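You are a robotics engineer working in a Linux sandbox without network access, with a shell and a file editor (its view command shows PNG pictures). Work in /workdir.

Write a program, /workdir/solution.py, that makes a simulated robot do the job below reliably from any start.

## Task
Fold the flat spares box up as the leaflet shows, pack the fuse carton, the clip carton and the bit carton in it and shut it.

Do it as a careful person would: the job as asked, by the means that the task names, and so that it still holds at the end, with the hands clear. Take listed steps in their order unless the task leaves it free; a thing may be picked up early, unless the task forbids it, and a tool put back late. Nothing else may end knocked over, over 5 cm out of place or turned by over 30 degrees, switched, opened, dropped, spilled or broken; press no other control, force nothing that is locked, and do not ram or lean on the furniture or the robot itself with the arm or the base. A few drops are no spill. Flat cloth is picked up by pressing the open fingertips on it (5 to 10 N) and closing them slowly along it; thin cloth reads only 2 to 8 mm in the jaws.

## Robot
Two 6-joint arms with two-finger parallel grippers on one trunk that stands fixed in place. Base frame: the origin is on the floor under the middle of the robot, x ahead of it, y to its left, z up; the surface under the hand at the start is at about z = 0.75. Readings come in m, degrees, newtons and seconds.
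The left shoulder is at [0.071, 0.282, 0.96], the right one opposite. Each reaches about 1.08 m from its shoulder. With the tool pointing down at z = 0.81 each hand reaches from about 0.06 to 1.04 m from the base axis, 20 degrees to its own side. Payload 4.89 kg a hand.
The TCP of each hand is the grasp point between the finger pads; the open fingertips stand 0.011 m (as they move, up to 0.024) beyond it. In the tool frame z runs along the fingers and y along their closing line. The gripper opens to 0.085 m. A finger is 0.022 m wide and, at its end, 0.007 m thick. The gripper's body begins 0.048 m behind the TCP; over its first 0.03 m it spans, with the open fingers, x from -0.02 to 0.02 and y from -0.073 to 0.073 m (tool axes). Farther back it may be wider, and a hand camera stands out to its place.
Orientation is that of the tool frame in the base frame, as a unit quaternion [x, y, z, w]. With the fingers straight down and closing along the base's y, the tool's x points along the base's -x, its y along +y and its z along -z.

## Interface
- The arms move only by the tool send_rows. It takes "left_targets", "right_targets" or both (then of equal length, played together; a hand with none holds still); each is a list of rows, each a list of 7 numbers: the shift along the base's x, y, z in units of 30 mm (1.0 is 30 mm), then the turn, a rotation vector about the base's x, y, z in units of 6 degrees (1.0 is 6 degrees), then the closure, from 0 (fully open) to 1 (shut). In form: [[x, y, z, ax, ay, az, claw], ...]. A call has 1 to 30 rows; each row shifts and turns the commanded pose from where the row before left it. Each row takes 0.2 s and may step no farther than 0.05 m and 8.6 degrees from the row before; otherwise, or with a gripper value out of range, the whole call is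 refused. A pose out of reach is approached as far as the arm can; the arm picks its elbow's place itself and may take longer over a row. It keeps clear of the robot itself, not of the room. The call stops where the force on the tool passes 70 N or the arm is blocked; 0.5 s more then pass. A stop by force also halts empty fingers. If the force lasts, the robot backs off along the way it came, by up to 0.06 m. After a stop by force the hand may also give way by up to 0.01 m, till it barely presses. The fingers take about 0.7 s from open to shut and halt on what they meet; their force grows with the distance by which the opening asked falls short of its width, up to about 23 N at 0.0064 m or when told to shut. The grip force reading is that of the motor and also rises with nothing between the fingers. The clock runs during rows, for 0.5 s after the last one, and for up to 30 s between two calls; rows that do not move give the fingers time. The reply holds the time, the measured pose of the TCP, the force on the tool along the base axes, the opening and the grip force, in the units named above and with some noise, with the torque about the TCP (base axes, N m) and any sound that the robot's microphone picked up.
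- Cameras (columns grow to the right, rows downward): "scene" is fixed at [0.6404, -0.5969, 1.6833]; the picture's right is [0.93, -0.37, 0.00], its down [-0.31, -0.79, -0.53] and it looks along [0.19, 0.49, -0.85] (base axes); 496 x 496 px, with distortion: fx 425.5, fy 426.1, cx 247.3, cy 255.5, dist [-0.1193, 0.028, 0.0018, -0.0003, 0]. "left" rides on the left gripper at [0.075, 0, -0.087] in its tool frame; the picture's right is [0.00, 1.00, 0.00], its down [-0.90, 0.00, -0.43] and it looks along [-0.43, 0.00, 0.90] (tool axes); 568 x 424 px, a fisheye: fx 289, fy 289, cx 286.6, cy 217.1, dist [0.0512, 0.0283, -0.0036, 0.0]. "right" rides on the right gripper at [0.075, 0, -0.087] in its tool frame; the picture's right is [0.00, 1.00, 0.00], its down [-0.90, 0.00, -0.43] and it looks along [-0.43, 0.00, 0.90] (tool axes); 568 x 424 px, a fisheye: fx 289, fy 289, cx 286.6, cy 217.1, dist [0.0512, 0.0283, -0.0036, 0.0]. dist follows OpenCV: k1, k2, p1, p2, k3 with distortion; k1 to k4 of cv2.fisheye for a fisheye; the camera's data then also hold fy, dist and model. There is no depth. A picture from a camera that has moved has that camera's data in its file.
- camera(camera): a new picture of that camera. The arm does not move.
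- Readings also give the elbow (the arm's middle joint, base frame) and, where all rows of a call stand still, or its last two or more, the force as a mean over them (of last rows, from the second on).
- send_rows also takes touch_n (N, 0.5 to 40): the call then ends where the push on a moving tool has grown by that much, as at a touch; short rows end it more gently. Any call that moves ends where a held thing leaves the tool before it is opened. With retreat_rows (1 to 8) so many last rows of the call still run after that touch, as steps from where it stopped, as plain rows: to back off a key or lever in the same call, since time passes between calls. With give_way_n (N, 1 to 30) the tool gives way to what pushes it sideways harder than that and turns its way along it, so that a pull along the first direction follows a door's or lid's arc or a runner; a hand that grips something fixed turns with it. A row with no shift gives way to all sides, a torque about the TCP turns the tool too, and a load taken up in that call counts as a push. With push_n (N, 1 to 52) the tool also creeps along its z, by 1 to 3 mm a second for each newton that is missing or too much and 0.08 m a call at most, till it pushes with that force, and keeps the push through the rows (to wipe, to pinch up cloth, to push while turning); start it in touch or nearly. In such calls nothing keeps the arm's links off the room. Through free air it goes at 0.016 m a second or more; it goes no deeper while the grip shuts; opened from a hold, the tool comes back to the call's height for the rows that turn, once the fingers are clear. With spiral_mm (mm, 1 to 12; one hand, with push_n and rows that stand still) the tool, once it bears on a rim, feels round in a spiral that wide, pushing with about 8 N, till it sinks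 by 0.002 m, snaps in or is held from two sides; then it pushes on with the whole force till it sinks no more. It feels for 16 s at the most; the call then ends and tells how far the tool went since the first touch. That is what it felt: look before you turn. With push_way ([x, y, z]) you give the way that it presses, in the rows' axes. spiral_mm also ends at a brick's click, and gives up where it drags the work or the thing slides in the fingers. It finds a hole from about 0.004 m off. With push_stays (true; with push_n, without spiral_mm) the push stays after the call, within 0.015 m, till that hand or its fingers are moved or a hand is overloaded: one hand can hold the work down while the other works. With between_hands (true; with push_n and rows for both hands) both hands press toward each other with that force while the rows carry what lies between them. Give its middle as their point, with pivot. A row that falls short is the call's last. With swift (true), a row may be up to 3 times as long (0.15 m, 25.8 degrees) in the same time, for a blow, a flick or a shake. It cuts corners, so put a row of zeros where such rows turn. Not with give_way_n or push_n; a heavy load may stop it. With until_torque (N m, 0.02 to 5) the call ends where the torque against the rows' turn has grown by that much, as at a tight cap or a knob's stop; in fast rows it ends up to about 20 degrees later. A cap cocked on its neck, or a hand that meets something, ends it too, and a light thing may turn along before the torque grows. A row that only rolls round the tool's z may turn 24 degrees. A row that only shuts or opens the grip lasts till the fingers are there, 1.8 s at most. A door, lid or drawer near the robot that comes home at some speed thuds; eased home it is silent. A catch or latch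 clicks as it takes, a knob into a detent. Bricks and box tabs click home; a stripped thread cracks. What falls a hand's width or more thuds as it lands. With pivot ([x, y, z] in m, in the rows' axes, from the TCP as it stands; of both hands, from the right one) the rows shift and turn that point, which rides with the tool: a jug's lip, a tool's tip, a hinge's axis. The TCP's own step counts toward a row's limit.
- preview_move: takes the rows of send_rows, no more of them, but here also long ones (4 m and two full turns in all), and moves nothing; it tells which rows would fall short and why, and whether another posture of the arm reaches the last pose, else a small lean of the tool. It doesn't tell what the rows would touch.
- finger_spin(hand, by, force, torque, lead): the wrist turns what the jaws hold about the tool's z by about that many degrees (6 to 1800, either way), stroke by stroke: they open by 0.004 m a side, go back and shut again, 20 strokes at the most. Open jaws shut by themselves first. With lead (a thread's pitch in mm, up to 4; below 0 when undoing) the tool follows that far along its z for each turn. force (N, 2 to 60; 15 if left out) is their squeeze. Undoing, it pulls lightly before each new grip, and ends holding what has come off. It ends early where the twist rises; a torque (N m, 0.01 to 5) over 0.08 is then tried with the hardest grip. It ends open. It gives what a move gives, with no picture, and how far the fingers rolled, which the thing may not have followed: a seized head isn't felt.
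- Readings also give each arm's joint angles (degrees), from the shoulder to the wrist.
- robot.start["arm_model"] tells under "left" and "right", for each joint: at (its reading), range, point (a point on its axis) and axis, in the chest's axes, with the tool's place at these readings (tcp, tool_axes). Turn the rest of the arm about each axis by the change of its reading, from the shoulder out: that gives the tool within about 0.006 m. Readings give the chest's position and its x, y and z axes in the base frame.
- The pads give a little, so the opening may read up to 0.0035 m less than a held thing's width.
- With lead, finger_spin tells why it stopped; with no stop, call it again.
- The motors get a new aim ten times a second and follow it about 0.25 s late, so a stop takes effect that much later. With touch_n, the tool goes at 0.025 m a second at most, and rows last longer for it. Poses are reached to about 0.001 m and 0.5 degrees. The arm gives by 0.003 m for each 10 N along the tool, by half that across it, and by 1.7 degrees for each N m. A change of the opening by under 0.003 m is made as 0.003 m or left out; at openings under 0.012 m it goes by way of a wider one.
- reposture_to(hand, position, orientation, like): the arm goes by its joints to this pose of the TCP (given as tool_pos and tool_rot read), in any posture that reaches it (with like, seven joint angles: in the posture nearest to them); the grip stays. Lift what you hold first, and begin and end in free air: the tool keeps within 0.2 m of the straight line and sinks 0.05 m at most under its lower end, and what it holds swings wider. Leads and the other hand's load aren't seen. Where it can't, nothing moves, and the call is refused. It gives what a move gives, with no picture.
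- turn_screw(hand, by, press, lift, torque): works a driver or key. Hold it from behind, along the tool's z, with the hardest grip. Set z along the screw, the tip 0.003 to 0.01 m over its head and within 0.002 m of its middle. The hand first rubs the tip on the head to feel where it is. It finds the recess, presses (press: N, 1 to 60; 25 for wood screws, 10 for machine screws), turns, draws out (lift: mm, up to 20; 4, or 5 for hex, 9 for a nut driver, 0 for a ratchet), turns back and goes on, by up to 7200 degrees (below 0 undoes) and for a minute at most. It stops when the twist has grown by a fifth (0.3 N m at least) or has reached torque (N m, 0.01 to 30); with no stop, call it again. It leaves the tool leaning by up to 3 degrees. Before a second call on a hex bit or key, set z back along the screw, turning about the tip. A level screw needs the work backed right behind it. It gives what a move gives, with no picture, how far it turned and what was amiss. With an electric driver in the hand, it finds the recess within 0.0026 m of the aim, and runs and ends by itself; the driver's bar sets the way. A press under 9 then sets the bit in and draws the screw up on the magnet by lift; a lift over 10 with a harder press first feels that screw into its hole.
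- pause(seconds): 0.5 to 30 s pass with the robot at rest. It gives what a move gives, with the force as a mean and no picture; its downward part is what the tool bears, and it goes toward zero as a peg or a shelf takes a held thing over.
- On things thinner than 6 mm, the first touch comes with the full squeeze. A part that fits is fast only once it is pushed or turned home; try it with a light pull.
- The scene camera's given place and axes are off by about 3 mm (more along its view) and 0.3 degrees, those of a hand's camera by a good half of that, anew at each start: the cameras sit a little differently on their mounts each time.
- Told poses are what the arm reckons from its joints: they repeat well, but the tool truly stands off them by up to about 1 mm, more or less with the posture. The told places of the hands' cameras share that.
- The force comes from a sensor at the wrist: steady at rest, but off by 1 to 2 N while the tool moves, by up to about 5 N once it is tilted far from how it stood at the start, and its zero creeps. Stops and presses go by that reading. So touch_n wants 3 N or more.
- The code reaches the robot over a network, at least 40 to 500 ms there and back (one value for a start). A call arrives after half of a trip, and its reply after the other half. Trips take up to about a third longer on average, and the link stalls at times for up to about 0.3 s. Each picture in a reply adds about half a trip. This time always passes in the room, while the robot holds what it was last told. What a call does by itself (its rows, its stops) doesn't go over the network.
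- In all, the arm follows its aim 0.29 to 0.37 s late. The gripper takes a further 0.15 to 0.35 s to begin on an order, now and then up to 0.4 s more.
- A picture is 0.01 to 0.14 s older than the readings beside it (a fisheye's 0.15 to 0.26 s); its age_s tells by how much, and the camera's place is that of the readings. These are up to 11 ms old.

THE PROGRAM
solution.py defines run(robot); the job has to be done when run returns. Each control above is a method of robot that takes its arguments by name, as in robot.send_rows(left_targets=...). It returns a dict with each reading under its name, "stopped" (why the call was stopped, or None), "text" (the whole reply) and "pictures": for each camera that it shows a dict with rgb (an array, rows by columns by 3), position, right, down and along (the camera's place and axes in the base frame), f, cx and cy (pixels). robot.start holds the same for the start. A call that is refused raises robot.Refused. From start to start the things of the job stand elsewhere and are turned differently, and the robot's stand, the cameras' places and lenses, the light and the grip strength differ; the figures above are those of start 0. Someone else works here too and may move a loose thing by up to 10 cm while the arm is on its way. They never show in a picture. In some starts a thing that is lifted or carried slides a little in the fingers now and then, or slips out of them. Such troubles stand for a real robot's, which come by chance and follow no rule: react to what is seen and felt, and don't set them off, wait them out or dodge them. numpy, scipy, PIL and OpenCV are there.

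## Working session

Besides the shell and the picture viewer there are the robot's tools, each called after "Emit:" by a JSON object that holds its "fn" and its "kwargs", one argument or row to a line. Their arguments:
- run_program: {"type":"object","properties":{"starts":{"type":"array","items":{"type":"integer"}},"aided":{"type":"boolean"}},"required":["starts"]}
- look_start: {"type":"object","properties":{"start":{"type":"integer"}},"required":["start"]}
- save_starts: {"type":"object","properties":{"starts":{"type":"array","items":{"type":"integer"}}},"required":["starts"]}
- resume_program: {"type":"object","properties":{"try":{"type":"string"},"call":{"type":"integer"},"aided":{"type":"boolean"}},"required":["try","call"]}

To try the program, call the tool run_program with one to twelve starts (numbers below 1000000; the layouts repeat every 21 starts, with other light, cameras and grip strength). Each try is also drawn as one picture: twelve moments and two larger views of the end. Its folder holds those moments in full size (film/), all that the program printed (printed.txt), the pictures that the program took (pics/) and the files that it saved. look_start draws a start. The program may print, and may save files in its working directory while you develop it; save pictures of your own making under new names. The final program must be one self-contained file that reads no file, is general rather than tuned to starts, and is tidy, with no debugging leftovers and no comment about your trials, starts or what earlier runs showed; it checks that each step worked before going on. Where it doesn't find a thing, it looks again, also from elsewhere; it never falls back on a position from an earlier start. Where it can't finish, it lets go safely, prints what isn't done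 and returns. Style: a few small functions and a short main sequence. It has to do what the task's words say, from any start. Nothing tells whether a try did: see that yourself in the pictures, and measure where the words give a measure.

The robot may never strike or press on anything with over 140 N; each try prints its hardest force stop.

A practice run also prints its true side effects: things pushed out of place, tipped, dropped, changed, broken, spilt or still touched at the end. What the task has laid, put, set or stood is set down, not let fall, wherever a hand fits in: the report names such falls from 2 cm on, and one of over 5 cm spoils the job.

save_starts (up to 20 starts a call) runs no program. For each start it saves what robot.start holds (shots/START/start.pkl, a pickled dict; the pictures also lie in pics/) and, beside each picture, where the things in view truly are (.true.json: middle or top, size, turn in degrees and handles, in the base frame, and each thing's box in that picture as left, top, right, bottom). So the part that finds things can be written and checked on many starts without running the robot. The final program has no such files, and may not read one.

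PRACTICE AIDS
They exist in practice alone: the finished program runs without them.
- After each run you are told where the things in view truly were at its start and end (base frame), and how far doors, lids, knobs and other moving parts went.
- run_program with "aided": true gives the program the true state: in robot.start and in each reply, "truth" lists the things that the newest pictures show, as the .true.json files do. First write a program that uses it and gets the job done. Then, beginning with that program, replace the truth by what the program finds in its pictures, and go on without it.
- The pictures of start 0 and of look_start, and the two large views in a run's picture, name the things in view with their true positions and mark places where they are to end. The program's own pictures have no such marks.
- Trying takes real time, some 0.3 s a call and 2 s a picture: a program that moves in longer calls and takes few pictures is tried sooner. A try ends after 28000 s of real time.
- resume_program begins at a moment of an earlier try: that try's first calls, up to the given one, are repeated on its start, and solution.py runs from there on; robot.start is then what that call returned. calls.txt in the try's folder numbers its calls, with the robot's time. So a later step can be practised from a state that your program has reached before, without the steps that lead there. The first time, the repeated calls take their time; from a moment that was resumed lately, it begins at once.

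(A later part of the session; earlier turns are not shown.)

```bash
cd /workdir && cat src/dbg.py src/dev.py mk.py && ls runs/050_start27 && grep -n "STEP\|Trying" runs/050_start27/long.txt
```

```text
# ---------------------------------------------------------------- development aids
import json
np.set_printoptions(precision=1,suppress=True,linewidth=200)
EDGE=[500,560,500,550,555,600,605,605,500,600,505,650,550,550,510,655,500,500,605,600]
STARTS=[(644,-203),(707,-218),(739,-137),(793,-38),(735,-228),(839,-285),(760,-192),(808,-271),(732,-191),(776,-40),(675,-280),(781,-181),(714,-246),(696,-68),(727,-243),(837,-130),(679,-65),(671,-169),(839,-47),(765,-51)]
TRUTH={}; FRESH=set(); NCALL=[0]; RIG=[]; LAST=[None]; KEPT=[]; PICS=[]; NPIC=[0]
AB={'left side':'L','right side':'R','left front ear':'lf','right front ear':'rf','left back ear':'lb','right back ear':'rb','front wall':'F','wall top':'T','inner wall':'I','back wall':'B','lid':'lid','left lid wing':'lw','right lid wing':'rw','lid flap':'fl'}
def _note(r):
    FRESH.clear()
    for t in r.get('truth') or []:
        n=t['name'].replace('flat spares box','').strip() or 'box'
        if n in TRUTH and (n=='box' or 'carton' in n):
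            d=np.linalg.norm(np.array(t['centre'])-TRUTH[n]['centre'])
            if d>.012: print(f'   ~{NCALL[0]} {n} {TRUTH[n]["centre"]}{TRUTH[n]["yaw"]:.0f} -> {t["centre"]}{t["yaw"]:.0f}',file=LOG,flush=True)
        TRUTH[n]=t; FRESH.add(n)
LOG=open('long.txt','w')
class Spy:
    def __init__(s,robot): s._r=robot; s.start=robot.start; s.Refused=robot.Refused; _note(robot.start)
    def __getattr__(s,n):
        f=getattr(s._r,n)
        def call(**k):
            r=f(**k); NCALL[0]+=1; _note(r)
            if n=='camera': PICS.append((NCALL[0],k['camera'],NPIC[0])); NPIC[0]+=1
            else:
                ex=[l for l in r['text'].split('\n') if l and not any(l.startswith(a) for a in ('time_s','left_','right_','chest','left joints allow','right joints allow','stops so far'))]
                if ex: print(f'   !{NCALL[0]}',' | '.join(ex)[:300],file=LOG,flush=True)
                if RIG: RIG[0].reply=r; log(RIG[0],'',LAST[0],file=LOG)
            return r
        return call
def keep(tag):
    KEPT.append(dict(tag=tag,pics=list(PICS),truth=dict(TRUTH),fresh=list(FRESH))); PICS.clear()
    json.dump(KEPT,open('looks.json','w'))
def true_frame():
    b=TRUTH['box']; return np.array([b['centre'][0]*1000,b['centre'][1]*1000,wrap(b['yaw']+90)])
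def log(g,tag,fr=None,hands=HANDS,file=None):
    fr=np.zeros(3) if fr is None else fr
    o=f'{NCALL[0]:3d} {tag:7s}'
    for h in hands:
        p=g.at(h); f=g.force(h); f[:2]=turned(f[:2],-fr[2]); o+=f' {h[0]}{to_frame(fr,p[:3])}g{g.gap(h):.0f} f{f}'
    if 'box' in FRESH:
        b=TRUTH['box']; t=true_frame(); o+=' box(%.0f,%.0f,%.0f,h%.0f,t%.0f)'%(*to_frame(fr,t[:2]),b['centre'][2]*1000-751,wrap(t[2]-fr[2]),b['tilt'])
    o+=' '+' '.join(f"{a}={TRUTH[n]['now']:.0f}" for n,a in AB.items() if n in FRESH and abs(TRUTH[n]['now'])>1.5)
    print(o,file=file or LOG,flush=True)
    if tag in('fail','shut'): print(o)
AIMS={}
_move=Rig.move; _init=Rig.__init__; _pause=Rig.pause
def _keep(g):
    AIMS[NCALL[0]]={h:[float(v) for v in g.aim[h]] for h in HANDS}; json.dump(AIMS,open('aims.json','w'))
def _m(g,*a,**k):
    try: return _move(g,*a,**k)
    finally: _keep(g)
def _p(g,*a,**k):
    _pause(g,*a,**k); _keep(g)
def _i(g,robot):
    _init(g,robot)
    if RESUME: NCALL[0]=RESUME[0]
    if RESUME and RESUME[1]: g.aim={h:np.array(v) for h,v in RESUME[1].items()}
Rig.move=_m; Rig.__init__=_i; Rig.pause=_p


# ---- development hooks (vision drives; truth only logged)
import pickle
def true_carton(name):
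    t=TRUTH[name+' carton']; return np.array([t['centre'][0]*1000,t['centre'][1]*1000,t['yaw']])
def _err(f,t,m=180): return np.array([*to_frame(f,t[:2]),(t[2]-f[2]+m/2)%m-m/2])
STEP=['']; STATE={}; SUM=[]
def say(*a): print('   #',*a,file=LOG,flush=True)
_locate=Box.locate
def locate(b,rig):
    try: _locate(b,rig)
    finally: keep(STEP[0]); KEPT[-1]['frame']=b.frame.tolist()
    LAST[0]=b.frame; log(rig,'seen',b.frame,[])
    if 'box' in FRESH:
        say('err',_err(b.frame,true_frame()),[_err(f,true_frame()) for f in b.fits.values()],[round(float(b.shows(h,b.shape)),2) for h in HANDS]); SUM.append(_err(b.frame,true_frame()))
Box.locate=locate
def _wrap(name,after):
    f=globals()[name]
    def g(*a,**k):
        r=f(*a,**k); after(r,*a); return r
    globals()[name]=g
_wrap('feel_front',lambda r,rig,f: 'box' in TRUTH and print('feel: true-seen %.1f true-felt %.1f'%(_err(f,true_frame())[0],_err(r,true_frame())[0])))
_wrap('hover_over',lambda r,rig,n,c,e: (keep(n),n+' carton' in TRUTH and say(n,'err',_err(r,true_carton(n)))))
_wrap('table_edge',lambda r,v: (keep('survey'),say('edge',r)))
_wrap('shown',lambda r,v,t,s,*a: len(s)==15 and say('shown',len(s),'%.2f'%r))
_wrap('contrast',lambda r,v,t,s,*a: len(s)==11 and say('rim','%.2f'%np.median(r)))
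_wrap('still_there',lambda r,rig,f: (keep('cage'),KEPT[-1].update(frame=f.tolist())))
_carry=carry_out
def carry_out(rig,box,name,*a):
    i=[s[0] for s in STEPS].index(name); STEP[0]=name; say('STEP',i,name,'call',NCALL[0])
    STATE[NCALL[0]]=dict(i=i,frame=None if box.frame is None else box.frame.tolist(),edge=None if box.edge is None else int(box.edge),shape=[n for n in('BLANK','SPINE','TRAY','LID') if globals()[n] is box.shape][0]); json.dump(STATE,open('state.json','w'))
    return _carry(rig,box,name,*a)
def run(robot):
    rig,box=Rig(Spy(robot)),Box(); RIG.append(rig); i0=0
    if RESUME and len(RESUME)>2 and RESUME[2]:
        s=RESUME[2]; i0=s['i']; box.frame=s['frame'] and np.array(s['frame']); box.edge=s['edge']; box.shape=globals()[s['shape']]; LAST[0]=box.frame; box.frame is None or box.locate(rig)
    for i,step in list(enumerate(STEPS))[i0:STOP]:
        if not carry_out(rig,box,*step): print('NOT DONE',step[0]); break
    if SUM: print('seen err mean',np.mean(np.abs(SUM),0),'max',np.abs(SUM).max(0)); log(rig,'shut',box.frame,[])
STOP=99
#!/usr/bin/env python3
"""./mk.py final | ./mk.py [try call]   (dev build; extra.py is appended if it exists)"""
import sys,json,os,py_compile
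core=''.join(open(f'src/{p}.py').read() for p in('rig','see','fold','main'))
if sys.argv[1:]==['final']: out=core
else:
    res=None
    if len(sys.argv)>2:
        d=f'runs/{sys.argv[1]}'; A=json.load(open(d+'/aims.json')); n=int(sys.argv[2])
        aims=A[str(max(k for k in map(int,A) if k<=n))]; st=json.load(open(d+'/state.json')).get(str(n))
        res=(n,aims,st); print(st)
    out=core+open('src/dbg.py').read()+f'\nRESUME={res}\n'+open('src/dev.py').read()+(open('extra.py').read() if os.path.exists('extra.py') else '')
open('solution.py','w').write(out)
py_compile.compile('solution.py',doraise=True)
aims.json
calls.txt
film
film.png
long.txt
looks.json
pics
printed.txt
solution.py
state.json
1:   # STEP 0 lay the blank out call 0
18:   # STEP 1 fold the left side call 18
30:   # STEP 2 fold the right side call 30
42:   # STEP 3 fold the right ears call 42
76:   # STEP 4 fold the left ears call 74
96:   # STEP 5 fold and lock the front wall call 93
123:   # STEP 6 turn the tray round call 118
137:   # STEP 7 fold the lid's first wing call 129
149:   # STEP 8 fold the lid's flap call 141
161:   # STEP 9 fold the lid's second wing call 153
173:   # STEP 10 draw the tray near call 165
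185:   # STEP 11 pack the fuse carton call 175
206:   # STEP 12 pack the clip carton call 192
227:   # STEP 13 pack the bit carton call 209
248:   # STEP 14 shut the lid call 226
```

```bash
cd /workdir && sed -n '1,136p;248,290p' runs/050_start27/long.txt | cut -c1-260; cat runs/050_start27/printed.txt
```

```text
   # STEP 0 lay the blank out call 0
  1         l[719.6 209.7 409.7]g85 f[-0.2  0.1  0.1] r[ 719.7 -189.1  409.4]g85 f[-0.1 -0.5 -0.4] box(760,-192,0,h117,t0) 
   # edge 603
  4         l[723.8  13.8 270.6]g85 f[0.3 0.  0.2] r[ 723.5 -265.5  270.2]g85 f[0.  0.2 0.3] box(760,-192,0,h117,t0) 
  6 seen    box(-5,-0,0,h-1,t0) 
   # err [-5.  -0.2 -1. ] [array([-9.5, -0.2, -1.5]), array([-0.5, -0.1, -0.6])] [0.59, 0.73]
  7         l[152.3 124.9 103.1]g0 f[ 0.2 -0.2  0.3] r[-158.6 -103.4  102.9]g0 f[ 0.1  0.4 -0.1] box(-5,-0,0,h-1,t0) 
  8         l[151.8 124.4   7.1]g0 f[ 0.1 -0.2  0.2] r[-158.8 -102.1    7. ]g0 f[0.  0.4 0.1] box(-5,-0,0,h-1,t0) 
 11         l[148.  115.5   0.9]g0 f[0.  0.1 0. ] r[-152.   -95.8   -0.9]g0 f[-1.5 -1.7  2.9] box(-1,1,0,h-1,t0) 
   ~12 box [0.757, -0.189, 0.751]27 -> [0.617, -0.082, 0.752]-83
 12         l[ 194.  -111.7    2.3]g0 f[ 2.4  3.8 11.7] r[123.2 247.6  -1.7]g0 f[-1.1  0.5 -0.2] box(159,74,1,h-111,t0) 
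 13         l[ 190.  -118.     2.3]g0 f[ 1.2  4.  10.6] r[144.1 245.6  -1.4]g0 f[-0.6  0.6  0. ] box(169,71,1,h-115,t0) 
 14         l[ 192.3 -122.2    2.4]g0 f[-1.5  2.6  6.2] r[142.9 250.   -0.1]g0 f[-0.1  0.  -0.1] box(171,66,1,h-114,t0) 
 15         l[ 193.6 -122.5   90.1]g0 f[ 0.2  0.4 -0.1] r[143.1 249.9  90.6]g0 f[ 0.1  0.3 -0.3] box(171,66,1,h-114,t0) 
 16         l[244.1 -65.3 256.9]g85 f[ 0.2 -0.   0. ] r[ -2.2  66.7 256.9]g85 f[-0.4  0.2 -0.1] box(171,66,1,h-114,t0) 
 18 seen    box(2,-3,1,h1,t0) 
   # err [ 1.8 -2.7  0.6] [array([ 5.5, -7.7,  0.8]), array([-1.8,  2.4,  0.5])] [0.69, 0.63]
   # STEP 1 fold the left side call 18
 19         l[ 90.4 118.8 269.9]g85 f[-0.1  0.2 -0.2] r[ 26.8 -29.9  25.5]g0 f[ 0.4 -0.7  1. ] box(2,-3,1,h1,t0) 
 20         l[ 89.9 118.9 270.2]g85 f[0.  0.3 0. ] r[ 25.2 -25.2   5.6]g0 f[-4.8 -1.1 20.7] box(2,-3,0,h1,t0) 
 21         l[-62.1 136.1 -20.1]g0 f[ 0.2  1.8 -0.9] r[ 25.4 -25.1   5.6]g0 f[-4.2 -0.8 20.2] box(2,-3,0,h1,t0) 
 22         l[-61.3  61.6  16.7]g0 f[-4.  11.6 20. ] r[ 26.3 -25.9   6.3]g0 f[-1.7 -2.2 20.5] box(3,-4,1,h1,t1) L=144 lf=-18 lb=-18
 23         l[-60.9  59.4  14.7]g0 f[-0.6  3.9 14.8] r[ 26.8 -26.3   5.7]g0 f[-0.4 -2.9 19.1] box(4,-4,0,h1,t0) L=150 lf=-42 lb=-42
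 24         l[-62.6 106.7 110.2]g0 f[ 0.4  1.7 -1.1] r[ 26.9 -26.3   5.5]g0 f[-0.7 -3.4 18.4] box(4,-4,0,h1,t0) L=87 lf=-18 lb=-18
 25         l[-52.8 139.2 256.9]g85 f[-0.2 -0.1 -0.6] r[ -70.1 -139.7  256.6]g85 f[ 0.2 -0.1 -0.1] box(3,-4,0,h1,t0) L=87 lf=-18 lb=-18
 28         l[ 81.4 140.9 270. ]g85 f[ 0.1 -0.3  0. ] r[  64.9 -139.7  269.9]g85 f[ 0.2 -0.   0.2] box(3,-4,0,h1,t0) L=87 lf=-18 lb=-18
 30 seen    box(2,-2,0,h0,t0) L=87 lf=-18 lb=-18
   # err [ 1.8 -2.4  0.1] [array([ 5.2, -6.6,  0.1]), array([-1.6,  1.8,  0.1])] [0.61, 0.7]
   # rim 0.05
   # STEP 2 fold the right side call 30
 31         l[ 9.3 29.4 24. ]g0 f[ 0.6  1.1 -0.1] r[  62.4 -139.   269.9]g85 f[ 0.1 -0.  -0.1] box(2,-2,0,h0,t0) L=87 lf=-18 lb=-18
 32         l[10.5 24.1  6.2]g0 f[-4.4  3.  18.8] r[  61.7 -139.2  270.4]g85 f[ 0.2 -0.1  0.1] box(2,-2,0,h0,t0) L=87 lf=-18 lb=-18
 33         l[10.7 24.   6.2]g0 f[-1.1  2.  18.7] r[ -61.1 -136.7  -20.6]g0 f[ 0.5 -3.1  0.8] box(3,-2,0,h0,t0) L=87 lf=-18 lb=-18
 34         l[11.  25.4  7.5]g0 f[-1.2  4.7 21.1] r[-61.4 -63.7  15.6]g0 f[ -9.1 -16.1  19.9] box(3,-1,1,h0,t4) L=87 R=146 lf=-18 rf=-24 lb=-18 rb=-24 B=-2
 35         l[11.9 25.7  6.2]g0 f[ 0.9  4.9 18.8] r[-59.8 -60.2  12.2]g0 f[-1.1 -4.9 11.9] box(3,-1,1,h-1,t1) L=87 R=158 lf=-18 rf=-70 lb=-18 rb=-70
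 36         l[11.8 25.5  6. ]g0 f[ 1.1  3.8 18.3] r[ -60.8 -106.6  110.3]g0 f[ 0.3 -1.1  0.9] box(3,-1,0,h-1,t0) L=87 R=92 lf=-18 rf=-38 lb=-18 rb=-38
 37         l[-53.2 139.2 256.8]g85 f[ 0.2 -0.5 -0.4] r[ -71.5 -139.5  256.4]g85 f[ 0.   0.  -0.3] box(2,-1,0,h-1,t0) L=87 R=92 lf=-18 rf=-38 lb=-18 rb=-38
 40         l[ 83.  139.6 269.7]g85 f[0.1 0.2 0. ] r[  64.1 -139.9  269.8]g85 f[-0.1 -0.1  0.4] box(2,-1,0,h-1,t0) L=87 R=92 lf=-18 rf=-38 lb=-18 rb=-38
 42 seen    box(1,-2,0,h-0,t0) L=87 R=92 lf=-18 rf=-38 lb=-18 rb=-38
   # err [ 1.4 -2.5 -0.3] [array([ 5.1, -7.1, -0.3]), array([-2.3,  2.2, -0.4])] [0.63, 0.68]
   # rim -0.02
   # STEP 3 fold the right ears call 42
 43         l[10.4 30.1 24.8]g0 f[ 0.1  0.2 -0.3] r[  65.1 -140.3  269.8]g85 f[ 0.2 -0.3  0.1] box(1,-2,0,h-0,t0) L=87 R=92 lf=-18 rf=-38 lb=-18 rb=-38
 44         l[10.4 25.   6. ]g0 f[-4.6  2.5 18.6] r[  64.7 -140.2  270.1]g85 f[-0.  -0.5  0.3] box(2,-3,0,h-0,t0) L=87 R=92 lf=-18 rf=-38 lb=-18 rb=-38
 45         l[10.7 24.9  5.9]g0 f[-3.8  1.9 18.7] r[ 100.6 -125.3   33.2]g0 f[-0.2  0.1  0.9] box(2,-3,0,h-0,t0) L=87 R=92 lf=-18 lb=-18 rb=-38
   ~46 box [0.621, -0.068, 0.751]-87 -> [0.595, -0.05, 0.751]-93
 46         l[ 9.5 25.4  6. ]g0 f[-7.   4.1 19.1] r[ 50.3 -59.4  20.4]g0 f[1.3 1.  0.9] box(-23,17,0,h-6,t0) L=87 R=82 lf=-18 rf=-37 lb=-18 rb=135
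 47         l[10.5 24.9  6.1]g0 f[-4.7  2.8 18.8] r[ 50.6 -59.6  20.2]g0 f[1.5 0.3 0.5] box(-22,17,0,h-7,t0) L=87 R=82 lf=-18 rf=-37 lb=-18 rb=135
 48         l[10.9 24.7  6.1]g0 f[-3.3  2.2 18.1] r[117.7 -62.2 110.7]g0 f[-0.4 -0.3  0.1] box(-22,16,0,h-7,t0) L=87 R=82 lf=-18 rf=-37 lb=-18 rb=77
 49         l[10.9 24.7  6.2]g0 f[-3.   1.7 18.1] r[ 82.6 -57.4  59.5]g0 f[-0.1  0.1  1.1] box(-21,16,0,h-7,t0) L=87 R=82 lf=-18 rf=-37 lb=-18 rb=77
 50         l[11.1 24.7  6.2]g0 f[-2.5  1.7 18.1] r[ 82.7 -58.4  45.4]g0 f[-0.2  0.   1. ] box(-21,16,0,h-6,t0) L=87 R=82 lf=-18 rf=-37 lb=-18 rb=77
 51         l[11.2 24.7  6.2]g0 f[-1.9  1.7 17.6] r[ 82.6 -57.6 109.4]g0 f[-0.3 -0.5  0. ] box(-21,16,0,h-6,t0) L=87 R=82 lf=-18 rf=-37 lb=-18 rb=77
 52         l[ 12.1  51.7 110.5]g0 f[ 0.   0.5 -0.8] r[ 83.  -57.5 109. ]g0 f[-0.2 -0.1 -0.1] box(-21,18,0,h-6,t3) L=87 R=82 lf=-18 lb=-18 rb=77 B=-5
 53         l[ 81.7 139.9 256.6]g85 f[-0.1 -0.5 -0.1] r[  64.8 -140.1  256.9]g85 f[0.  0.3 0.1] box(-21,18,0,h-6,t3) L=87 R=82 lf=-18 rf=-37 lb=-18 rb=77 B=-5
 55 seen    box(-4,-3,0,h1,t3) L=87 R=82 lf=-18 rf=-37 lb=-18 rb=77 B=-5
   # err [-3.7 -3.3  0.6] [array([ 0.4, -7.8,  0.8]), array([-7.8,  1.2,  0.3])] [0.88, 0.53]
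 56         l[10.5 29.3 24.3]g0 f[-0.   0.7  0. ] r[ 100.9 -149.6  269.9]g85 f[ 0.2  0.2 -0.1] box(-4,-3,0,h1,t3) L=87 R=82 lf=-18 rf=-37 lb=-18 rb=77 B=-5
 57         l[10.9 24.   6. ]g0 f[-4.9  1.6 18.9] r[ 100.5 -149.6  270.2]g85 f[0.2 0.1 0.3] box(-3,-3,0,h-0,t1) L=87 R=82 lf=-18 rf=-37 lb=-18 rb=77
 58         l[11.2 23.8  6.1]g0 f[-2.6  1.7 19. ] r[ 101.6 -125.7   33.9]g0 f[0.2 0.1 0.8] box(-3,-3,0,h-0,t1) L=87 R=82 lf=-18 lb=-18 rb=77
 59         l[11.5 23.6  6.1]g0 f[-1.   1.1 18.3] r[ 51.2 -59.   20.8]g0 f[0.5 0.6 0.1] box(-3,-3,0,h-0,t0) L=87 R=82 lf=-18 rf=-37 lb=-18 rb=149
 60         l[11.7 23.5  6.1]g0 f[-0.8  0.6 18.5] r[ 51.3 -59.   20.9]g0 f[0.7 0.2 0.3] box(-3,-3,0,h-0,t0) L=87 R=82 lf=-18 rf=-37 lb=-18 rb=149
 61         l[11.8 23.6  6.1]g0 f[-0.4  0.8 18.2] r[117.4 -62.2 110.9]g0 f[-0.   0.1 -0.1] box(-3,-3,0,h-0,t0) L=87 R=82 lf=-18 lb=-18 rb=87
 62         l[11.8 23.6  6.1]g0 f[-0.6  0.6 18.3] r[ 82.8 -57.9  59.4]g0 f[0.4 0.1 0.3] box(-3,-3,0,h-0,t0) L=87 R=82 lf=-18 lb=-18 rb=87
 63         l[11.8 23.5  6.1]g0 f[-0.4  0.8 18.4] r[ 83.2 -57.1  47.2]g0 f[-0.3  1.8  4.3] box(-3,-3,0,h-0,t0) L=87 R=91 lf=-18 rf=-37 lb=-18 rb=87
 64         l[11.8 23.5  6.1]g0 f[-0.2  0.3 17.7] r[ 83.2 -58.2 110.2]g0 f[-0.1 -0.1 -0.3] box(-3,-3,0,h-0,t0) L=87 R=91 lf=-18 rf=-37 lb=-18 rb=87
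 65         l[11.9 23.5  6.1]g0 f[-0.  -1.2 18.5] r[-101.2 -124.8   19.4]g0 f[0.  0.  0.3] box(-2,-3,0,h-0,t0) L=87 R=91 lf=-18 rf=-37 lb=-18 rb=87
 66         l[11.9 23.8  6.1]g0 f[ 0.1 -0.1 18.3] r[-55.3 -53.9  19.5]g0 f[-1.1  0.8  0.4] box(-3,-3,0,h-0,t0) L=87 R=88 lf=-18 rf=146 lb=-18 rb=87
 67         l[11.9 23.8  6.1]g0 f[ 0.1 -0.3 18.2] r[-55.2 -53.9  19.5]g0 f[-1.   0.8  0.5] box(-2,-3,0,h-0,t0) L=87 R=88 lf=-18 rf=146 lb=-18 rb=87
 68         l[11.9 23.9  6.1]g0 f[ 0.4  0.2 17.8] r[-117.6  -61.9  109.2]g0 f[ 0.2 -0.1 -0.4] box(-3,-3,0,h-0,t0) L=87 R=87 lf=-18 rf=84 lb=-18 rb=87
 69         l[11.9 23.9  6.1]g0 f[-0.1 -0.2 18.3] r[-82.5 -58.2  60.7]g0 f[0.3 0.1 0.7] box(-3,-3,0,h-0,t0) L=87 R=87 lf=-18 rf=84 lb=-18 rb=87
 70         l[11.8 23.9  6.2]g0 f[-0.2  0.2 18.4] r[-82.7 -58.1  46.5]g0 f[-0.3  1.   2.7] box(-3,-3,0,h-0,t1) L=87 R=87 lf=-18 rf=84 lb=-18 rb=87 B=-2
 71         l[11.8 24.   6.1]g0 f[ 0.4  0.2 17.9] r[-82.1 -58.3 109.8]g0 f[ 0.   0.9 -0.5] box(-3,-3,0,h-0,t0) L=87 R=87 lf=-18 rf=84 lb=-18 rb=87
 72         l[ 64.8 139.3 256.4]g85 f[ 0.  -0.8 -0.1] r[  82.4 -139.2  256.8]g85 f[-0.8 -0.  -0.3] box(-3,-2,0,h-0,t3) L=87 R=87 lf=-18 rf=84 lb=-18 rb=87 B=-5
 74 seen    box(-3,-3,0,h-0,t3) L=87 R=87 lf=-18 rf=84 lb=-18 rb=87 B=-5
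   # err [-3.3 -3.2 -0. ] [array([ 0.9, -7.2,  0.1]), array([-7.5,  0.8, -0.2])] [0.87, 0.56]
   # STEP 4 fold the left ears call 74
 75         l[ 63.1 138.8 269.4]g85 f[ 0.2 -0.3 -0.2] r[ 27.6 -29.1  25.5]g0 f[ 0.6 -0.4  0.9] box(-3,-3,0,h-0,t3) L=87 R=87 lf=-18 rf=84 lb=-18 rb=87 B=-5
 76         l[ 62.7 138.9 269.7]g85 f[ 0.2 -0.3 -0.1] r[ 25.7 -24.7   5.5]g0 f[-1.2 -0.5 17.3] box(-3,-3,0,h-0,t0) L=87 R=87 lf=-18 rf=84 lb=-18 rb=87
 77         l[101.5 125.5  33.8]g0 f[-0.3 -0.1  0.4] r[ 25.8 -24.7   5.5]g0 f[-1.1 -0.7 17.5] box(-3,-3,0,h-0,t0) L=87 R=87 lf=-18 rf=84 lb=-18 rb=87
 78         l[51.4 59.6 20.3]g0 f[ 0.7 -0.6  0.2] r[ 25.8 -24.7   5.5]g0 f[-0.8 -0.4 17.7] box(-3,-3,0,h-0,t0) L=82 R=87 lf=-18 rf=84 lb=158 rb=87
 79         l[51.2 59.5 20.4]g0 f[ 0.5 -0.6  0.3] r[ 25.8 -24.6   5.5]g0 f[-1.  -0.6 17.3] box(-3,-3,0,h-0,t0) L=82 R=87 lf=-18 rf=84 lb=158 rb=87
 80         l[117.6  62.  110.3]g0 f[-0.4 -0.1 -0.4] r[ 25.9 -24.6   5.5]g0 f[-0.8 -0.6 17.2] box(-3,-3,0,h-0,t0) L=81 R=87 lf=-18 rf=84 lb=91 rb=87
 81         l[83.  58.1 60.2]g0 f[ 0.  -0.5  0.1] r[ 25.9 -24.6   5.5]g0 f[-0.3 -0.  16.9] box(-3,-3,0,h-0,t0) L=81 R=87 lf=-18 rf=84 lb=91 rb=87
 82         l[83.7 56.7 47.7]g0 f[-0.4 -2.9  4.8] r[ 25.9 -24.6   5.5]g0 f[-0.2  0.3 16.9] box(-3,-3,0,h-0,t0) L=90 R=87 lf=-18 rf=84 lb=91 rb=87
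 83         l[ 83.2  58.1 110. ]g0 f[-0.2 -0.4 -0.4] r[ 25.9 -24.6   5.5]g0 f[-0.8  0.1 16.7] box(-3,-3,0,h-0,t0) L=88 R=87 lf=-18 rf=84 lb=91 rb=87
 84         l[-101.2  125.1   19.6]g0 f[ 0.  -0.5 -0.1] r[ 26.  -24.6   5.5]g0 f[-1.1  0.  17.8] box(-3,-3,0,h-0,t0) L=88 R=87 lf=-18 rf=84 lb=91 rb=87
 85         l[-56.1  53.5  19.9]g0 f[-1.  -1.4  0.3] r[ 26.1 -24.6   5.5]g0 f[-0.8 -0.5 17.3] box(-3,-3,0,h-0,t0) L=84 R=87 lf=152 rf=84 lb=91 rb=87
 86         l[-56.2  53.6  19.8]g0 f[-0.8 -1.2  0.2] r[ 26.2 -24.4   5.5]g0 f[-0.1  0.1 17.1] box(-3,-3,0,h-0,t0) L=84 R=87 lf=152 rf=84 lb=91 rb=87
 87         l[-117.8   62.1  110.1]g0 f[-0.6 -0.  -0.7] r[ 26.2 -24.5   5.5]g0 f[ 0.1  0.  17. ] box(-3,-3,0,h-0,t0) L=82 R=87 lf=87 rf=84 lb=91 rb=87
 88         l[-83.1  57.8  59.7]g0 f[-0.4 -0.2  0.2] r[ 26.2 -24.5   5.5]g0 f[-0.3  0.3 17.4] box(-3,-3,0,h-0,t0) L=82 R=87 lf=87 rf=84 lb=91 rb=87
 89         l[-82.8  57.6  46.1]g0 f[-0.2 -1.   2.1] r[ 26.2 -24.5   5.5]g0 f[ 0.1 -0.2 17.3] box(-3,-3,0,h-0,t0) L=83 R=87 lf=78 rf=84 lb=91 rb=87
 90         l[-82.7  58.2 109.7]g0 f[-0.1 -0.  -0.4] r[ 26.2 -24.5   5.5]g0 f[ 0.1  0.8 16.9] box(-3,-3,0,h-0,t0) L=83 R=87 lf=77 rf=84 lb=91 rb=87
 91         l[ 64.1 139.4 256.6]g85 f[-0.3 -0.2  0.2] r[  83.5 -139.6  257.8]g85 f[-0.1  0.2 -0.3] box(-3,-4,0,h-0,t3) L=83 R=87 lf=77 rf=84 lb=91 rb=87 B=-5
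 93 seen    box(-5,-3,0,h0,t3) L=83 R=87 lf=77 rf=84 lb=91 rb=87 B=-5
   # err [-4.6 -3.4  0. ] [array([ 0. , -8.1,  0.3]), array([-9.2,  1.3, -0.3])] [0.85, 0.53]
   # STEP 5 fold and lock the front wall call 93
 94         l[ 62.6 140.1 269.7]g85 f[-0.3 -0.3  0.3] r[ 27.1 -29.9  24.7]g0 f[0.2 0.  1.2] box(-5,-3,0,h0,t3) L=83 R=87 lf=77 rf=84 lb=91 rb=87 B=-5
 95         l[ 62.  140.3 269.8]g85 f[-0.5 -0.2  0.1] r[ 25.5 -25.2   5.4]g0 f[-4.4 -1.2 20.3] box(-5,-3,0,h0,t0) L=83 R=87 lf=77 rf=84 lb=91 rb=87
 96         l[-105.8   84.5   43.7]g0 f[-0.2 -0.7  0.2] r[ 25.9 -25.2   5.4]g0 f[-3.7 -0.2 19.7] box(-4,-3,0,h0,t0) L=83 R=87 lf=77 rf=84 lb=91 rb=87
 97         l[-101.6   85.1   30.1]g0 f[-0.5 -0.2  0.2] r[ 26.  -25.1   5.4]g0 f[-2.1 -0.7 20. ] box(-4,-3,0,h0,t0) L=83 R=87 lf=87 rf=84 lb=91 rb=87
 98         l[-100.4   85.2   30.3]g0 f[-2.9 -0.1  0. ] r[ 26.2 -25.    5.5]g0 f[-1.5 -0.2 19.5] box(-4,-3,0,h0,t0) L=83 R=87 lf=92 rf=84 lb=91 rb=87
 99         l[-99.5  85.3  30.4]g0 f[-3.9  0.3 -0.1] r[ 26.7 -24.8   5.5]g0 f[-0.4  0.1 19.5] box(-4,-2,0,h0,t0) L=83 R=87 lf=96 rf=84 lb=91 rb=87
100         l[-106.1   84.8  110.4]g0 f[-0.2 -0.2 -0.4] r[ 26.7 -24.8   5.5]g0 f[-0.2 -0.2 19.2] box(-3,-2,0,h0,t0) L=83 R=87 lf=87 rf=84 lb=91 rb=87
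101         l[-213.9   34.9  -58.3]g46 f[-0.  -0.8  0.8] r[ 26.8 -24.8   5.5]g0 f[ 0.2 -0.2 18.8] box(-3,-2,0,h0,t0) L=83 R=87 lf=87 rf=84 lb=91 rb=87
102         l[-90.7  35.1  69.5]g47 f[-2.5 -0.3  3.3] r[ 26.9 -25.2   5.3]g0 f[ 1.   0.4 18.7] box(-3,-2,0,h-1,t0) L=83 R=86 lf=92 rf=92 lb=91 rb=87 F=91 T=20 I=13
103         l[-73.6  35.3  32.6]g41 f[ 1.3 -1.3  3.9] r[ 26.8 -25.2   5.3]g0 f[ 0.7  0.2 19.4] box(-3,-2,0,h-1,t0) L=90 R=90 lf=92 rf=91 lb=90 rb=87 F=89 T=97 I=12
104         l[-78.3  34.8  12.3]g30 f[ 3.5 -1.8  0.5] r[ 26.6 -25.3   5.3]g0 f[-0.5 -0.5 19.7] box(-3,-2,0,h0,t0) L=90 R=90 lf=90 rf=90 lb=90 rb=87 F=90 T=97 I=57
105         l[-78.1  34.6  10.5]g27 f[ 1.8 -1.1  2.7] r[ 26.5 -25.3   5.3]g0 f[-0.6 -0.3 19.5] box(-3,-2,0,h0,t0) L=90 R=90 lf=90 rf=90 lb=90 rb=87 F=89 T=98 I=58
106         l[-79.3  34.7  10.1]g25 f[ 3.6 -0.9  0.6] r[ 26.3 -25.4   5.3]g0 f[-1.2 -0.5 19.5] box(-4,-2,0,h0,t0) L=90 R=90 lf=90 rf=90 lb=90 rb=87 F=89 T=97 I=62
107         l[-80.8  34.8  10.8]g22 f[ 5.9 -3.5 -2.5] r[ 26.  -24.8   5.6]g0 f[-2.1 -0.1 20.2] box(-4,-2,0,h0,t0) L=89 R=90 lf=90 rf=90 lb=90 rb=87 F=89 T=88 I=76
108         l[-84.1  34.8  12.1]g15 f[ 2.8 -1.4 -3.8] r[ 25.8 -24.7   5.6]g0 f[-2.3  0.2 20.1] box(-4,-2,0,h0,t0) L=89 R=90 lf=90 rf=90 lb=90 rb=87 F=89 T=73 I=98
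109         l[-87.3  34.8  13.1]g9 f[ 1.9 -0.8 -3.8] r[ 25.8 -24.8   5.6]g0 f[-2.2 -0.1 20.1] box(-4,-2,0,h0,t0) L=89 R=90 lf=90 rf=90 lb=90 rb=87 F=90 T=73 I=107
110         l[-87.2  34.8  13.4]g9 f[ 1.9 -0.4 -6.3] r[ 25.8 -24.8   5.6]g0 f[-2.6 -0.2 19.9] box(-4,-2,1,h0,t0) L=89 R=90 lf=90 rf=90 lb=90 rb=87 F=90 T=73 I=107
111         l[-87.4  34.9  14.6]g30 f[ 0.3 -0.5 -0.4] r[ 25.9 -24.7   5.5]g0 f[-1.5  0.5 19.8] box(-4,-2,0,h0,t0) L=89 R=90 lf=90 rf=90 lb=90 rb=87 F=90 T=77 I=102
112         l[-86.4  34.9  70.4]g0 f[-0.1 -0.5  0. ] r[ 26.  -24.7   5.5]g0 f[-1.6  0.2 19.8] box(-4,-2,0,h0,t0) L=89 R=90 lf=90 rf=90 lb=90 rb=87 F=90 T=78 I=101
113         l[-86.5  35.   54.6]g0 f[ 0.4 -0.5 -0.1] r[ 26.  -24.7   5.5]g0 f[-1.6  0.3 20.5] box(-4,-2,0,h0,t0) L=89 R=90 lf=90 rf=90 lb=90 rb=87 F=90 T=78 I=101
   !114 heard: click, click
114         l[-87.   35.   48.8]g0 f[-2.4  0.1  7. ] r[ 26.4 -24.9   6.2]g0 f[-0.6  0.2 20.9] box(-4,-2,0,h0,t2) L=89 R=90 lf=90 rf=90 lb=90 rb=87 F=90 T=81 I=98 B=-3
115         l[-86.8  34.9 109.9]g0 f[ 0.1 -0.5  0.1] r[ 26.5 -24.9   5.4]g0 f[ 0.1  0.2 19.1] box(-4,-2,0,h0,t0) L=89 R=90 lf=90 rf=90 lb=90 rb=87 F=90 T=81 I=98
116         l[-13.6 139.9 257. ]g85 f[ 0.1 -0.9 -0.1] r[   5.5 -139.8  256.3]g85 f[-0.1  0.2  0.1] box(-4,-3,0,h0,t3) L=89 R=90 lf=90 rf=90 lb=90 rb=87 F=90 T=81 I=98 B=-4
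118 seen    box(-3,3,0,h180,t3) L=89 R=90 lf=90 rf=90 lb=90 rb=87 F=90 T=81 I=98 B=-4
   # err [-2.7  3.4 -0.1] [array([-5.4,  7. ,  0.5]), array([-0. , -0.2, -0.7])] [1.0, 0.99]
   # STEP 6 turn the tray round call 118
119         l[   6.7 -446.8  270.4]g85 f[0.3 1.  0. ] r[-11.7 139.6 269.3]g85 f[-0.3 -0.  -0.1] box(-3,3,0,h180,t3) L=89 R=90 lf=90 rf=90 lb=90 rb=87 F=90 T=81 I=98 B=-4
120         l[   6.7 -446.5  270.4]g85 f[-0.5  0.9 -0.2] r[-49.6 -86.5  84.5]g24 f[-0.1 -0.5  0.5] box(-3,3,0,h180,t3) L=89 R=90 lf=90 rf=90 lb=90 rb=87 F=90 T=81 I=98 B=-4
121         l[   6.4 -446.4  270.2]g85 f[-0.5  1.2 -0.1] r[-50.  -86.8  21.9]g24 f[-0.3 -0.4  0.3] box(-3,3,0,h180,t3) L=89 R=90 lf=90 lb=90 rb=87 F=90 T=81 I=98 B=-4
122         l[   6.4 -446.4  270.2]g85 f[-0.5  0.9 -0.1] r[-49.9 -86.7  22. ]g3 f[ 0.  -0.6  0.8] box(-2,-1,0,h180,t3) L=89 R=90 lf=90 lb=90 rb=87 F=90 T=81 I=98 B=-4
   ~123 box [0.598, -0.045, 0.751]-94 -> [0.734, -0.046, 0.754]125
123         l[   6.4 -446.4  270.2]g85 f[-0.4  1.  -0.2] r[-155.1   89.4   24. ]g3 f[ 0.3 -0.5  0.4] box(-138,-9,3,h39,t2) L=90 R=90 lf=90 rf=90 lb=90 rb=86 F=90 T=81 I=98 B=-5
   ~124 box [0.734, -0.046, 0.754]125 -> [0.824, -0.044, 0.754]90
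124         l[   6.4 -446.4  270.2]g85 f[-0.5  1.  -0.1] r[-187.6   73.8   24.2]g3 f[0.3 0.2 0.1] box(-228,-17,3,h4,t2) L=90 R=90 lf=90 rf=90 lb=90 rb=86 F=90 T=81 I=98 B=-5
125         l[   6.3 -446.4  270.2]g85 f[ 0.   0.9 -0.2] r[-187.6   73.8   24.2]g21 f[0.3 0.2 0.1] box(-228,-17,3,h4,t2) L=90 R=90 lf=90 rf=90 lb=90 rb=86 F=90 T=81 I=98 B=-5
126         l[   6.3 -446.4  270.2]g85 f[-0.3  0.7 -0.4] r[-187.2   73.7   93.7]g21 f[-0.5 -0.  -0.4] box(-228,-17,3,h4,t2) L=90 R=90 lf=90 rf=90 lb=90 rb=86 F=90 T=81 I=98 B=-5
127         l[-154.9 -151.2  269.7]g85 f[ 0.1  0.6 -0.2] r[-173.2  128.2  257.3]g85 f[-0.3 -0.3 -0.3] box(-228,-17,3,h4,t2) L=90 R=90 lf=90 rf=90 lb=90 rb=86 T=81 I=98 B=-5
129 seen    box(-2,-2,3,h178,t2) L=90 R=90 lf=90 rf=90 lb=90 rb=86 T=81 I=98 B=-5
   # err [-1.6 -2.1 -1.6] [array([-2.8, -4.2, -2.4]), array([-0.4, -0. , -0.8])] [1.0, 0.92]
   # STEP 14 shut the lid call 226
227         l[-20.5 138.1 269.6]g85 f[-0.  -0.9 -0.2] r[ 82.9 -86.3  75.7]g31 f[ 0.6 -0.2  1. ] box(1,-2,1,h-180,t1) L=90 R=90 lf=90 rf=90 lb=90 rb=86 F=90 T=81 I=98 B=-5 lw=97
228         l[-20.3 137.9 269.4]g85 f[-0.2 -1.2 -0.7] r[ 82.4 -46.3  28.3]g31 f[ 0.7 -0.4  0.9] box(1,-2,1,h-180,t1) L=90 R=90 lf=90 rf=90 lb=90 rb=86 F=90 T=81 I=98 B=-5 lw=97
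229         l[-20.3 137.9 269.4]g85 f[-0.  -1.  -0.4] r[ 82.5 -46.4  28.2]g10 f[ 1.1 -0.9  1.1] box(-1,-1,1,h-180,t1) L=90 R=90 lf=90 rf=90 lb=90 rb=86 F=90 T=82 I=99 B=-5 lw=97
230         l[-20.4 137.9 269.5]g85 f[-0.  -1.  -0.7] r[ 82.5 -46.1  27.7]g10 f[-0.6 -0.   7.7] box(-1,-1,1,h-180,t0) L=90 R=90 lf=90 rf=90 lb=90 rb=86 F=90 T=82 I=99 B=-5 lw=97
231         l[-311.5   15.7  -11.7]g0 f[-12.    0.6   0.1] r[ 86.6 -47.2  27.6]g10 f[11.3 -1.3  5.1] box(4,-1,1,h179,t1) L=90 lf=90 rf=90 lb=90 F=90 T=82 I=99 lw=97 rw=98 fl=67
232         l[-157.8   14.8  163.6]g0 f[-0.2 -1.3  1.5] r[ 83.7 -47.2  27.2]g10 f[ 2.7 -0.7  4.9] box(1,-2,0,h179,t0) L=90 lf=90 rf=90 lb=90 F=90 T=82 I=99 lid=76 lw=97 rw=98 fl=12
   ~233 clip carton [0.649, -0.075, 0.763]-101 -> [0.663, -0.079, 0.763]-81
233         l[-46.1  14.9  86.4]g0 f[-0.5 -1.3  2.3] r[ 83.5 -46.4  27.2]g10 f[ 2.8 -0.   5.2] box(-0,-2,0,h-180,t0) L=90 lf=90 rb=165 F=90 T=82 I=99 B=16 lid=127 lw=112 rw=108 fl=13
234         l[-45.9  15.1  86.3]g0 f[-0.1 -1.1  2. ] r[ 83.3 -46.4  27. ]g28 f[ 0.8 -0.3  1. ] box(-0,-2,0,h-180,t0) L=90 lf=90 rb=165 F=90 T=82 I=98 B=16 lid=127 lw=111 rw=108 fl=13
235         l[-45.9  15.3  86.2]g0 f[-0.2 -0.   1.2] r[ 82.6 -92.2  79.9]g28 f[ 0.6 -0.3  0.6] box(-0,-2,0,h-180,t0) L=90 R=90 lf=90 lb=163 rb=165 T=82 B=16 lid=127 lw=110 rw=108 fl=13
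236         l[-45.8  15.2  86.2]g0 f[-0.3 -1.4  1.6] r[135.7 -20.4  57.1]g0 f[ 0.4 -0.   0.1] box(-0,-2,0,h-180,t0) lf=90 rf=90 rb=165 F=90 T=82 I=98 B=16 lid=127 lw=110 rw=108 fl=13
237         l[-37.9  14.7  69.4]g0 f[ 0.6 -1.   3.5] r[135.6 -20.7  56.9]g0 f[0.8 0.  0.4] box(-0,-2,0,h-180,t0) R=90 lf=90 rb=172 F=90 T=82 I=98 B=30 lid=127 lw=110 rw=108 fl=13
238         l[-38.   14.8  69. ]g0 f[ 0.  -0.8  2.6] r[ 88.2 -19.9  56.7]g0 f[ 1.1 -0.   0.1] box(-0,-2,0,h-180,t0) R=90 lf=90 rf=90 rb=172 F=90 T=82 I=98 lid=127 lw=109 rw=108 fl=13
239         l[-35.7  14.4  64.4]g0 f[2.  0.1 9.5] r[ 88.2 -19.9  56.8]g0 f[0.8 0.6 0.1] box(-0,-2,0,h-180,t0) R=89 lf=90 rf=90 rb=172 F=90 T=82 I=98 B=34 lid=127 rw=109 fl=13
240         l[-36.   14.5  63.4]g0 f[ 1.5 -0.3  7.9] r[131.9 -20.3 109.8]g0 f[ 0.4  0.2 -0.2] box(-0,-2,0,h-180,t0) R=89 lb=172 rb=172 F=90 T=82 I=98 B=34 lid=127 lw=110 rw=110 fl=13
241         l[-34.7  14.4  61. ]g0 f[ 0.1  1.3 18.1] r[131.4 -20.2 110.1]g0 f[0.  0.3 0. ] box(-0,-2,0,h-180,t0) R=88 lb=172 rb=172 F=90 T=82 I=98 B=35 lid=128 lw=114 rw=114 fl=13
242         l[-37.   15.2 111.4]g0 f[ 0.2 -0.9 -0.2] r[131.6 -20.2 109.8]g0 f[ 0.3  0.2 -0.4] box(-0,-2,0,h-180,t0) R=89 lf=90 rf=90 rb=164 F=90 T=82 I=98 lid=116 lw=103 rw=104 fl=13
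243         l[-19.8 136.7 256.7]g85 f[-0.2 -1.3 -0.7] r[  28.9 -138.1  256.8]g85 f[ 0.4  0.3 -0.1] box(-0,-2,0,h179,t0) L=89 R=89 lf=90 rf=90 lb=104 rb=104 T=82 lid=78 lw=97 rw=98 fl=16
245 seen    box(1,-2,0,h179,t0) L=89 R=89 lf=90 rf=90 lb=104 rb=104 T=82 lid=78 lw=97 rw=98 fl=16
   # err [ 1.4 -1.8 -0.6] [array([ 2.3, -4.7, -0.5]), array([ 0.5,  1. , -0.7])] [1.0, 0.98]
   # shown 15 1.00
   # shown 15 1.00
246         l[-21.1 138.2 270. ]g85 f[ 0.  -0.6 -0.4] r[  29.3 -137.1  270.4]g85 f[0.8 0.  0.1] box(1,-2,0,h179,t0) L=89 R=89 lf=90 rf=90 lb=104 rb=104 T=82 lid=78 lw=97 rw=98 fl=16
248 seen    box(1,-2,0,h179,t0) L=89 R=89 lf=90 rf=90 lb=104 rb=104 T=82 lid=78 lw=97 rw=98 fl=16
   # err [ 1.2 -1.8 -0.6] [array([ 2. , -4.6, -0.5]), array([ 0.4,  1.1, -0.7])] [1.0, 0.98]
249         l[-21.3 138.2 270. ]g85 f[ 0.1 -0.6 -0.4] r[ 82.8 -86.5  76.3]g32 f[1.  0.1 1.5] box(1,-2,0,h179,t0) L=89 R=89 lf=90 rf=90 lb=104 F=90 T=82 I=98 lw=97 rw=98 fl=16
250         l[-21.4 138.2 270. ]g85 f[-0.  -0.5 -0.2] r[ 83.  -46.3  28.5]g32 f[ 0.8 -0.5  1. ] box(1,-2,0,h179,t0) L=89 R=89 lf=90 rf=90 lb=104 rb=104 F=90 T=82 I=98 lw=97 fl=16
251         l[-21.4 138.2 270.1]g85 f[ 0.2 -0.5 -0.3] r[ 83.  -46.3  28.5]g10 f[1.3 0.1 2.7] box(-1,-1,1,h179,t0) L=89 R=89 lf=90 rf=90 lb=103 rb=104 F=90 T=82 I=98 lw=97 fl=16
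252         l[-21.7 138.3 270.2]g85 f[-0.1 -0.7 -0.3] r[ 83.1 -45.9  28.1]g10 f[-1.1  0.8  8.5] box(-1,-1,1,h179,t0) L=89 R=89 lf=90 rf=90 lb=103 rb=104 F=90 T=82 I=98 lw=97 fl=16
253         l[-307.4   15.   -10.2]g0 f[ 0.2 -0.8  0.2] r[ 83.3 -45.9  28. ]g10 f[ 0.7 -0.2  6.5] box(-1,-1,0,h-180,t0) L=89 R=89 lf=90 rf=90 lb=103 rb=103 F=90 T=82 I=98 B=16 lw=97
254         l[-157.3   14.7  162.8]g0 f[ 0.6 -0.7 -0.1] r[ 83.3 -45.8  27.9]g10 f[0.1 1.  8. ] box(-1,-1,1,h-180,t0) L=89 lf=90 rf=90 lb=103 F=90 T=82 I=98 lid=77 lw=97 rw=98 fl=16
255         l[-45.1  15.4  85.5]g0 f[ 0.5 -1.5  0.6] r[ 83.4 -45.9  27.8]g10 f[0.1 0.3 6.9] box(-1,-1,1,h179,t0) L=89 lf=90 rb=167 F=90 T=82 I=98 B=25 lid=121 lw=102 rw=103 fl=16
256         l[-45.   15.5  85.6]g0 f[ 0.2 -1.6  1.1] r[ 83.  -46.4  26.9]g28 f[ 0.4 -0.3  1.1] box(-1,-1,0,h179,t0) L=89 lf=90 rb=167 F=90 T=82 I=97 B=25 lid=121 lw=102 rw=103 fl=16
257         l[-45.   15.5  85.6]g0 f[ 0.4 -1.1  0.9] r[ 83.6 -91.6  80.9]g28 f[0.7 0.  0.5] box(-1,-1,0,h179,t0) L=89 R=89 lf=90 rb=167 T=82 I=97 B=25 lid=121 lw=102 rw=103 fl=16
258         l[-44.9  15.6  85.6]g0 f[ 0.8 -1.6  0.6] r[136.3 -20.9  56.9]g0 f[0.7 0.1 0.2] box(-1,-1,0,h179,t0) lf=90 rf=90 rb=168 F=90 T=82 I=97 B=24 lid=121 lw=102 rw=103 fl=16
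259         l[-36.9  14.9  70.4]g0 f[-0.2 -0.8  5.7] r[136.1 -20.9  56.8]g0 f[0.8 0.4 0.1] box(-1,-1,0,h179,t0) R=89 lf=90 rb=172 F=90 T=82 I=97 B=30 lid=126 lw=102 rw=102 fl=16
260         l[-36.9  15.4  68.9]g0 f[ 0.3 -0.9  3.4] r[ 88.7 -20.6  57.2]g0 f[ 1.   0.2 -0.1] box(-1,-1,0,h179,t0) R=89 lf=90 rf=90 rb=172 F=90 T=82 I=97 B=31 lid=127 rw=103 fl=16
261         l[-34.4  15.2  66.1]g0 f[ 1.6  0.3 14.5] r[ 88.5 -20.6  57.3]g0 f[0.9 0.1 0.3] box(-1,-2,0,h179,t0) R=89 lf=90 rf=90 rb=172 F=90 T=82 I=97 B=33 lid=127 rw=106 fl=16
262         l[-34.8  15.1  64.3]g0 f[ 1.9 -0.8 11.3] r[131.4 -20.7 109.8]g0 f[ 0.4  0.1 -0.3] box(-1,-2,0,h179,t0) R=89 lb=172 rb=172 F=90 T=82 I=97 B=34 lid=127 lw=108 rw=108 fl=16
263         l[-33.4  14.9  61.7]g0 f[ 1.7  0.7 21.6] r[131.4 -20.6 110.2]g0 f[ 0.2  0.1 -0.6] box(-1,-2,0,h-180,t0) R=88 lb=172 rb=172 F=90 T=82 I=97 B=35 lid=128 lw=113 rw=113 fl=16
264         l[-36.6  15.  110.1]g0 f[-0.4 -1.2 -0.2] r[131.7 -20.5 109.9]g0 f[ 0.1  0.2 -0.4] box(-1,-2,0,h-180,t0) R=89 lf=90 rf=90 rb=164 F=90 T=82 I=97 lid=117 lw=103 rw=104 fl=16
265         l[-20.9 137.3 257. ]g85 f[ 0.1 -1.1  0. ] r[  29.4 -137.   256.8]g85 f[-0.   0.6 -0.3] box(-1,-1,0,h179,t0) L=89 R=89 lf=90 rf=90 lb=104 rb=104 T=82 lid=78 lw=97 rw=98 fl=17
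Trying to fold the right ears: an ear has not stayed in.
feel: true-seen -2.7 true-felt 1.8
Trying to shut the lid: the lid has not stayed shut.
Trying to shut the lid: the lid has not stayed shut.
Trying to shut the lid: the lid has not stayed shut.
Trying to shut the lid: the lid has not stayed shut.
NOT DONE shut the lid
seen err mean [1.7 2.  0.4] max [5.  3.4 1.6]
311 shut    box(1,-1,0,h-180,t0) L=89 R=89 lf=90 rf=90 lb=104 rb=104 T=82 lid=78 lw=97 rw=98 fl=18
```

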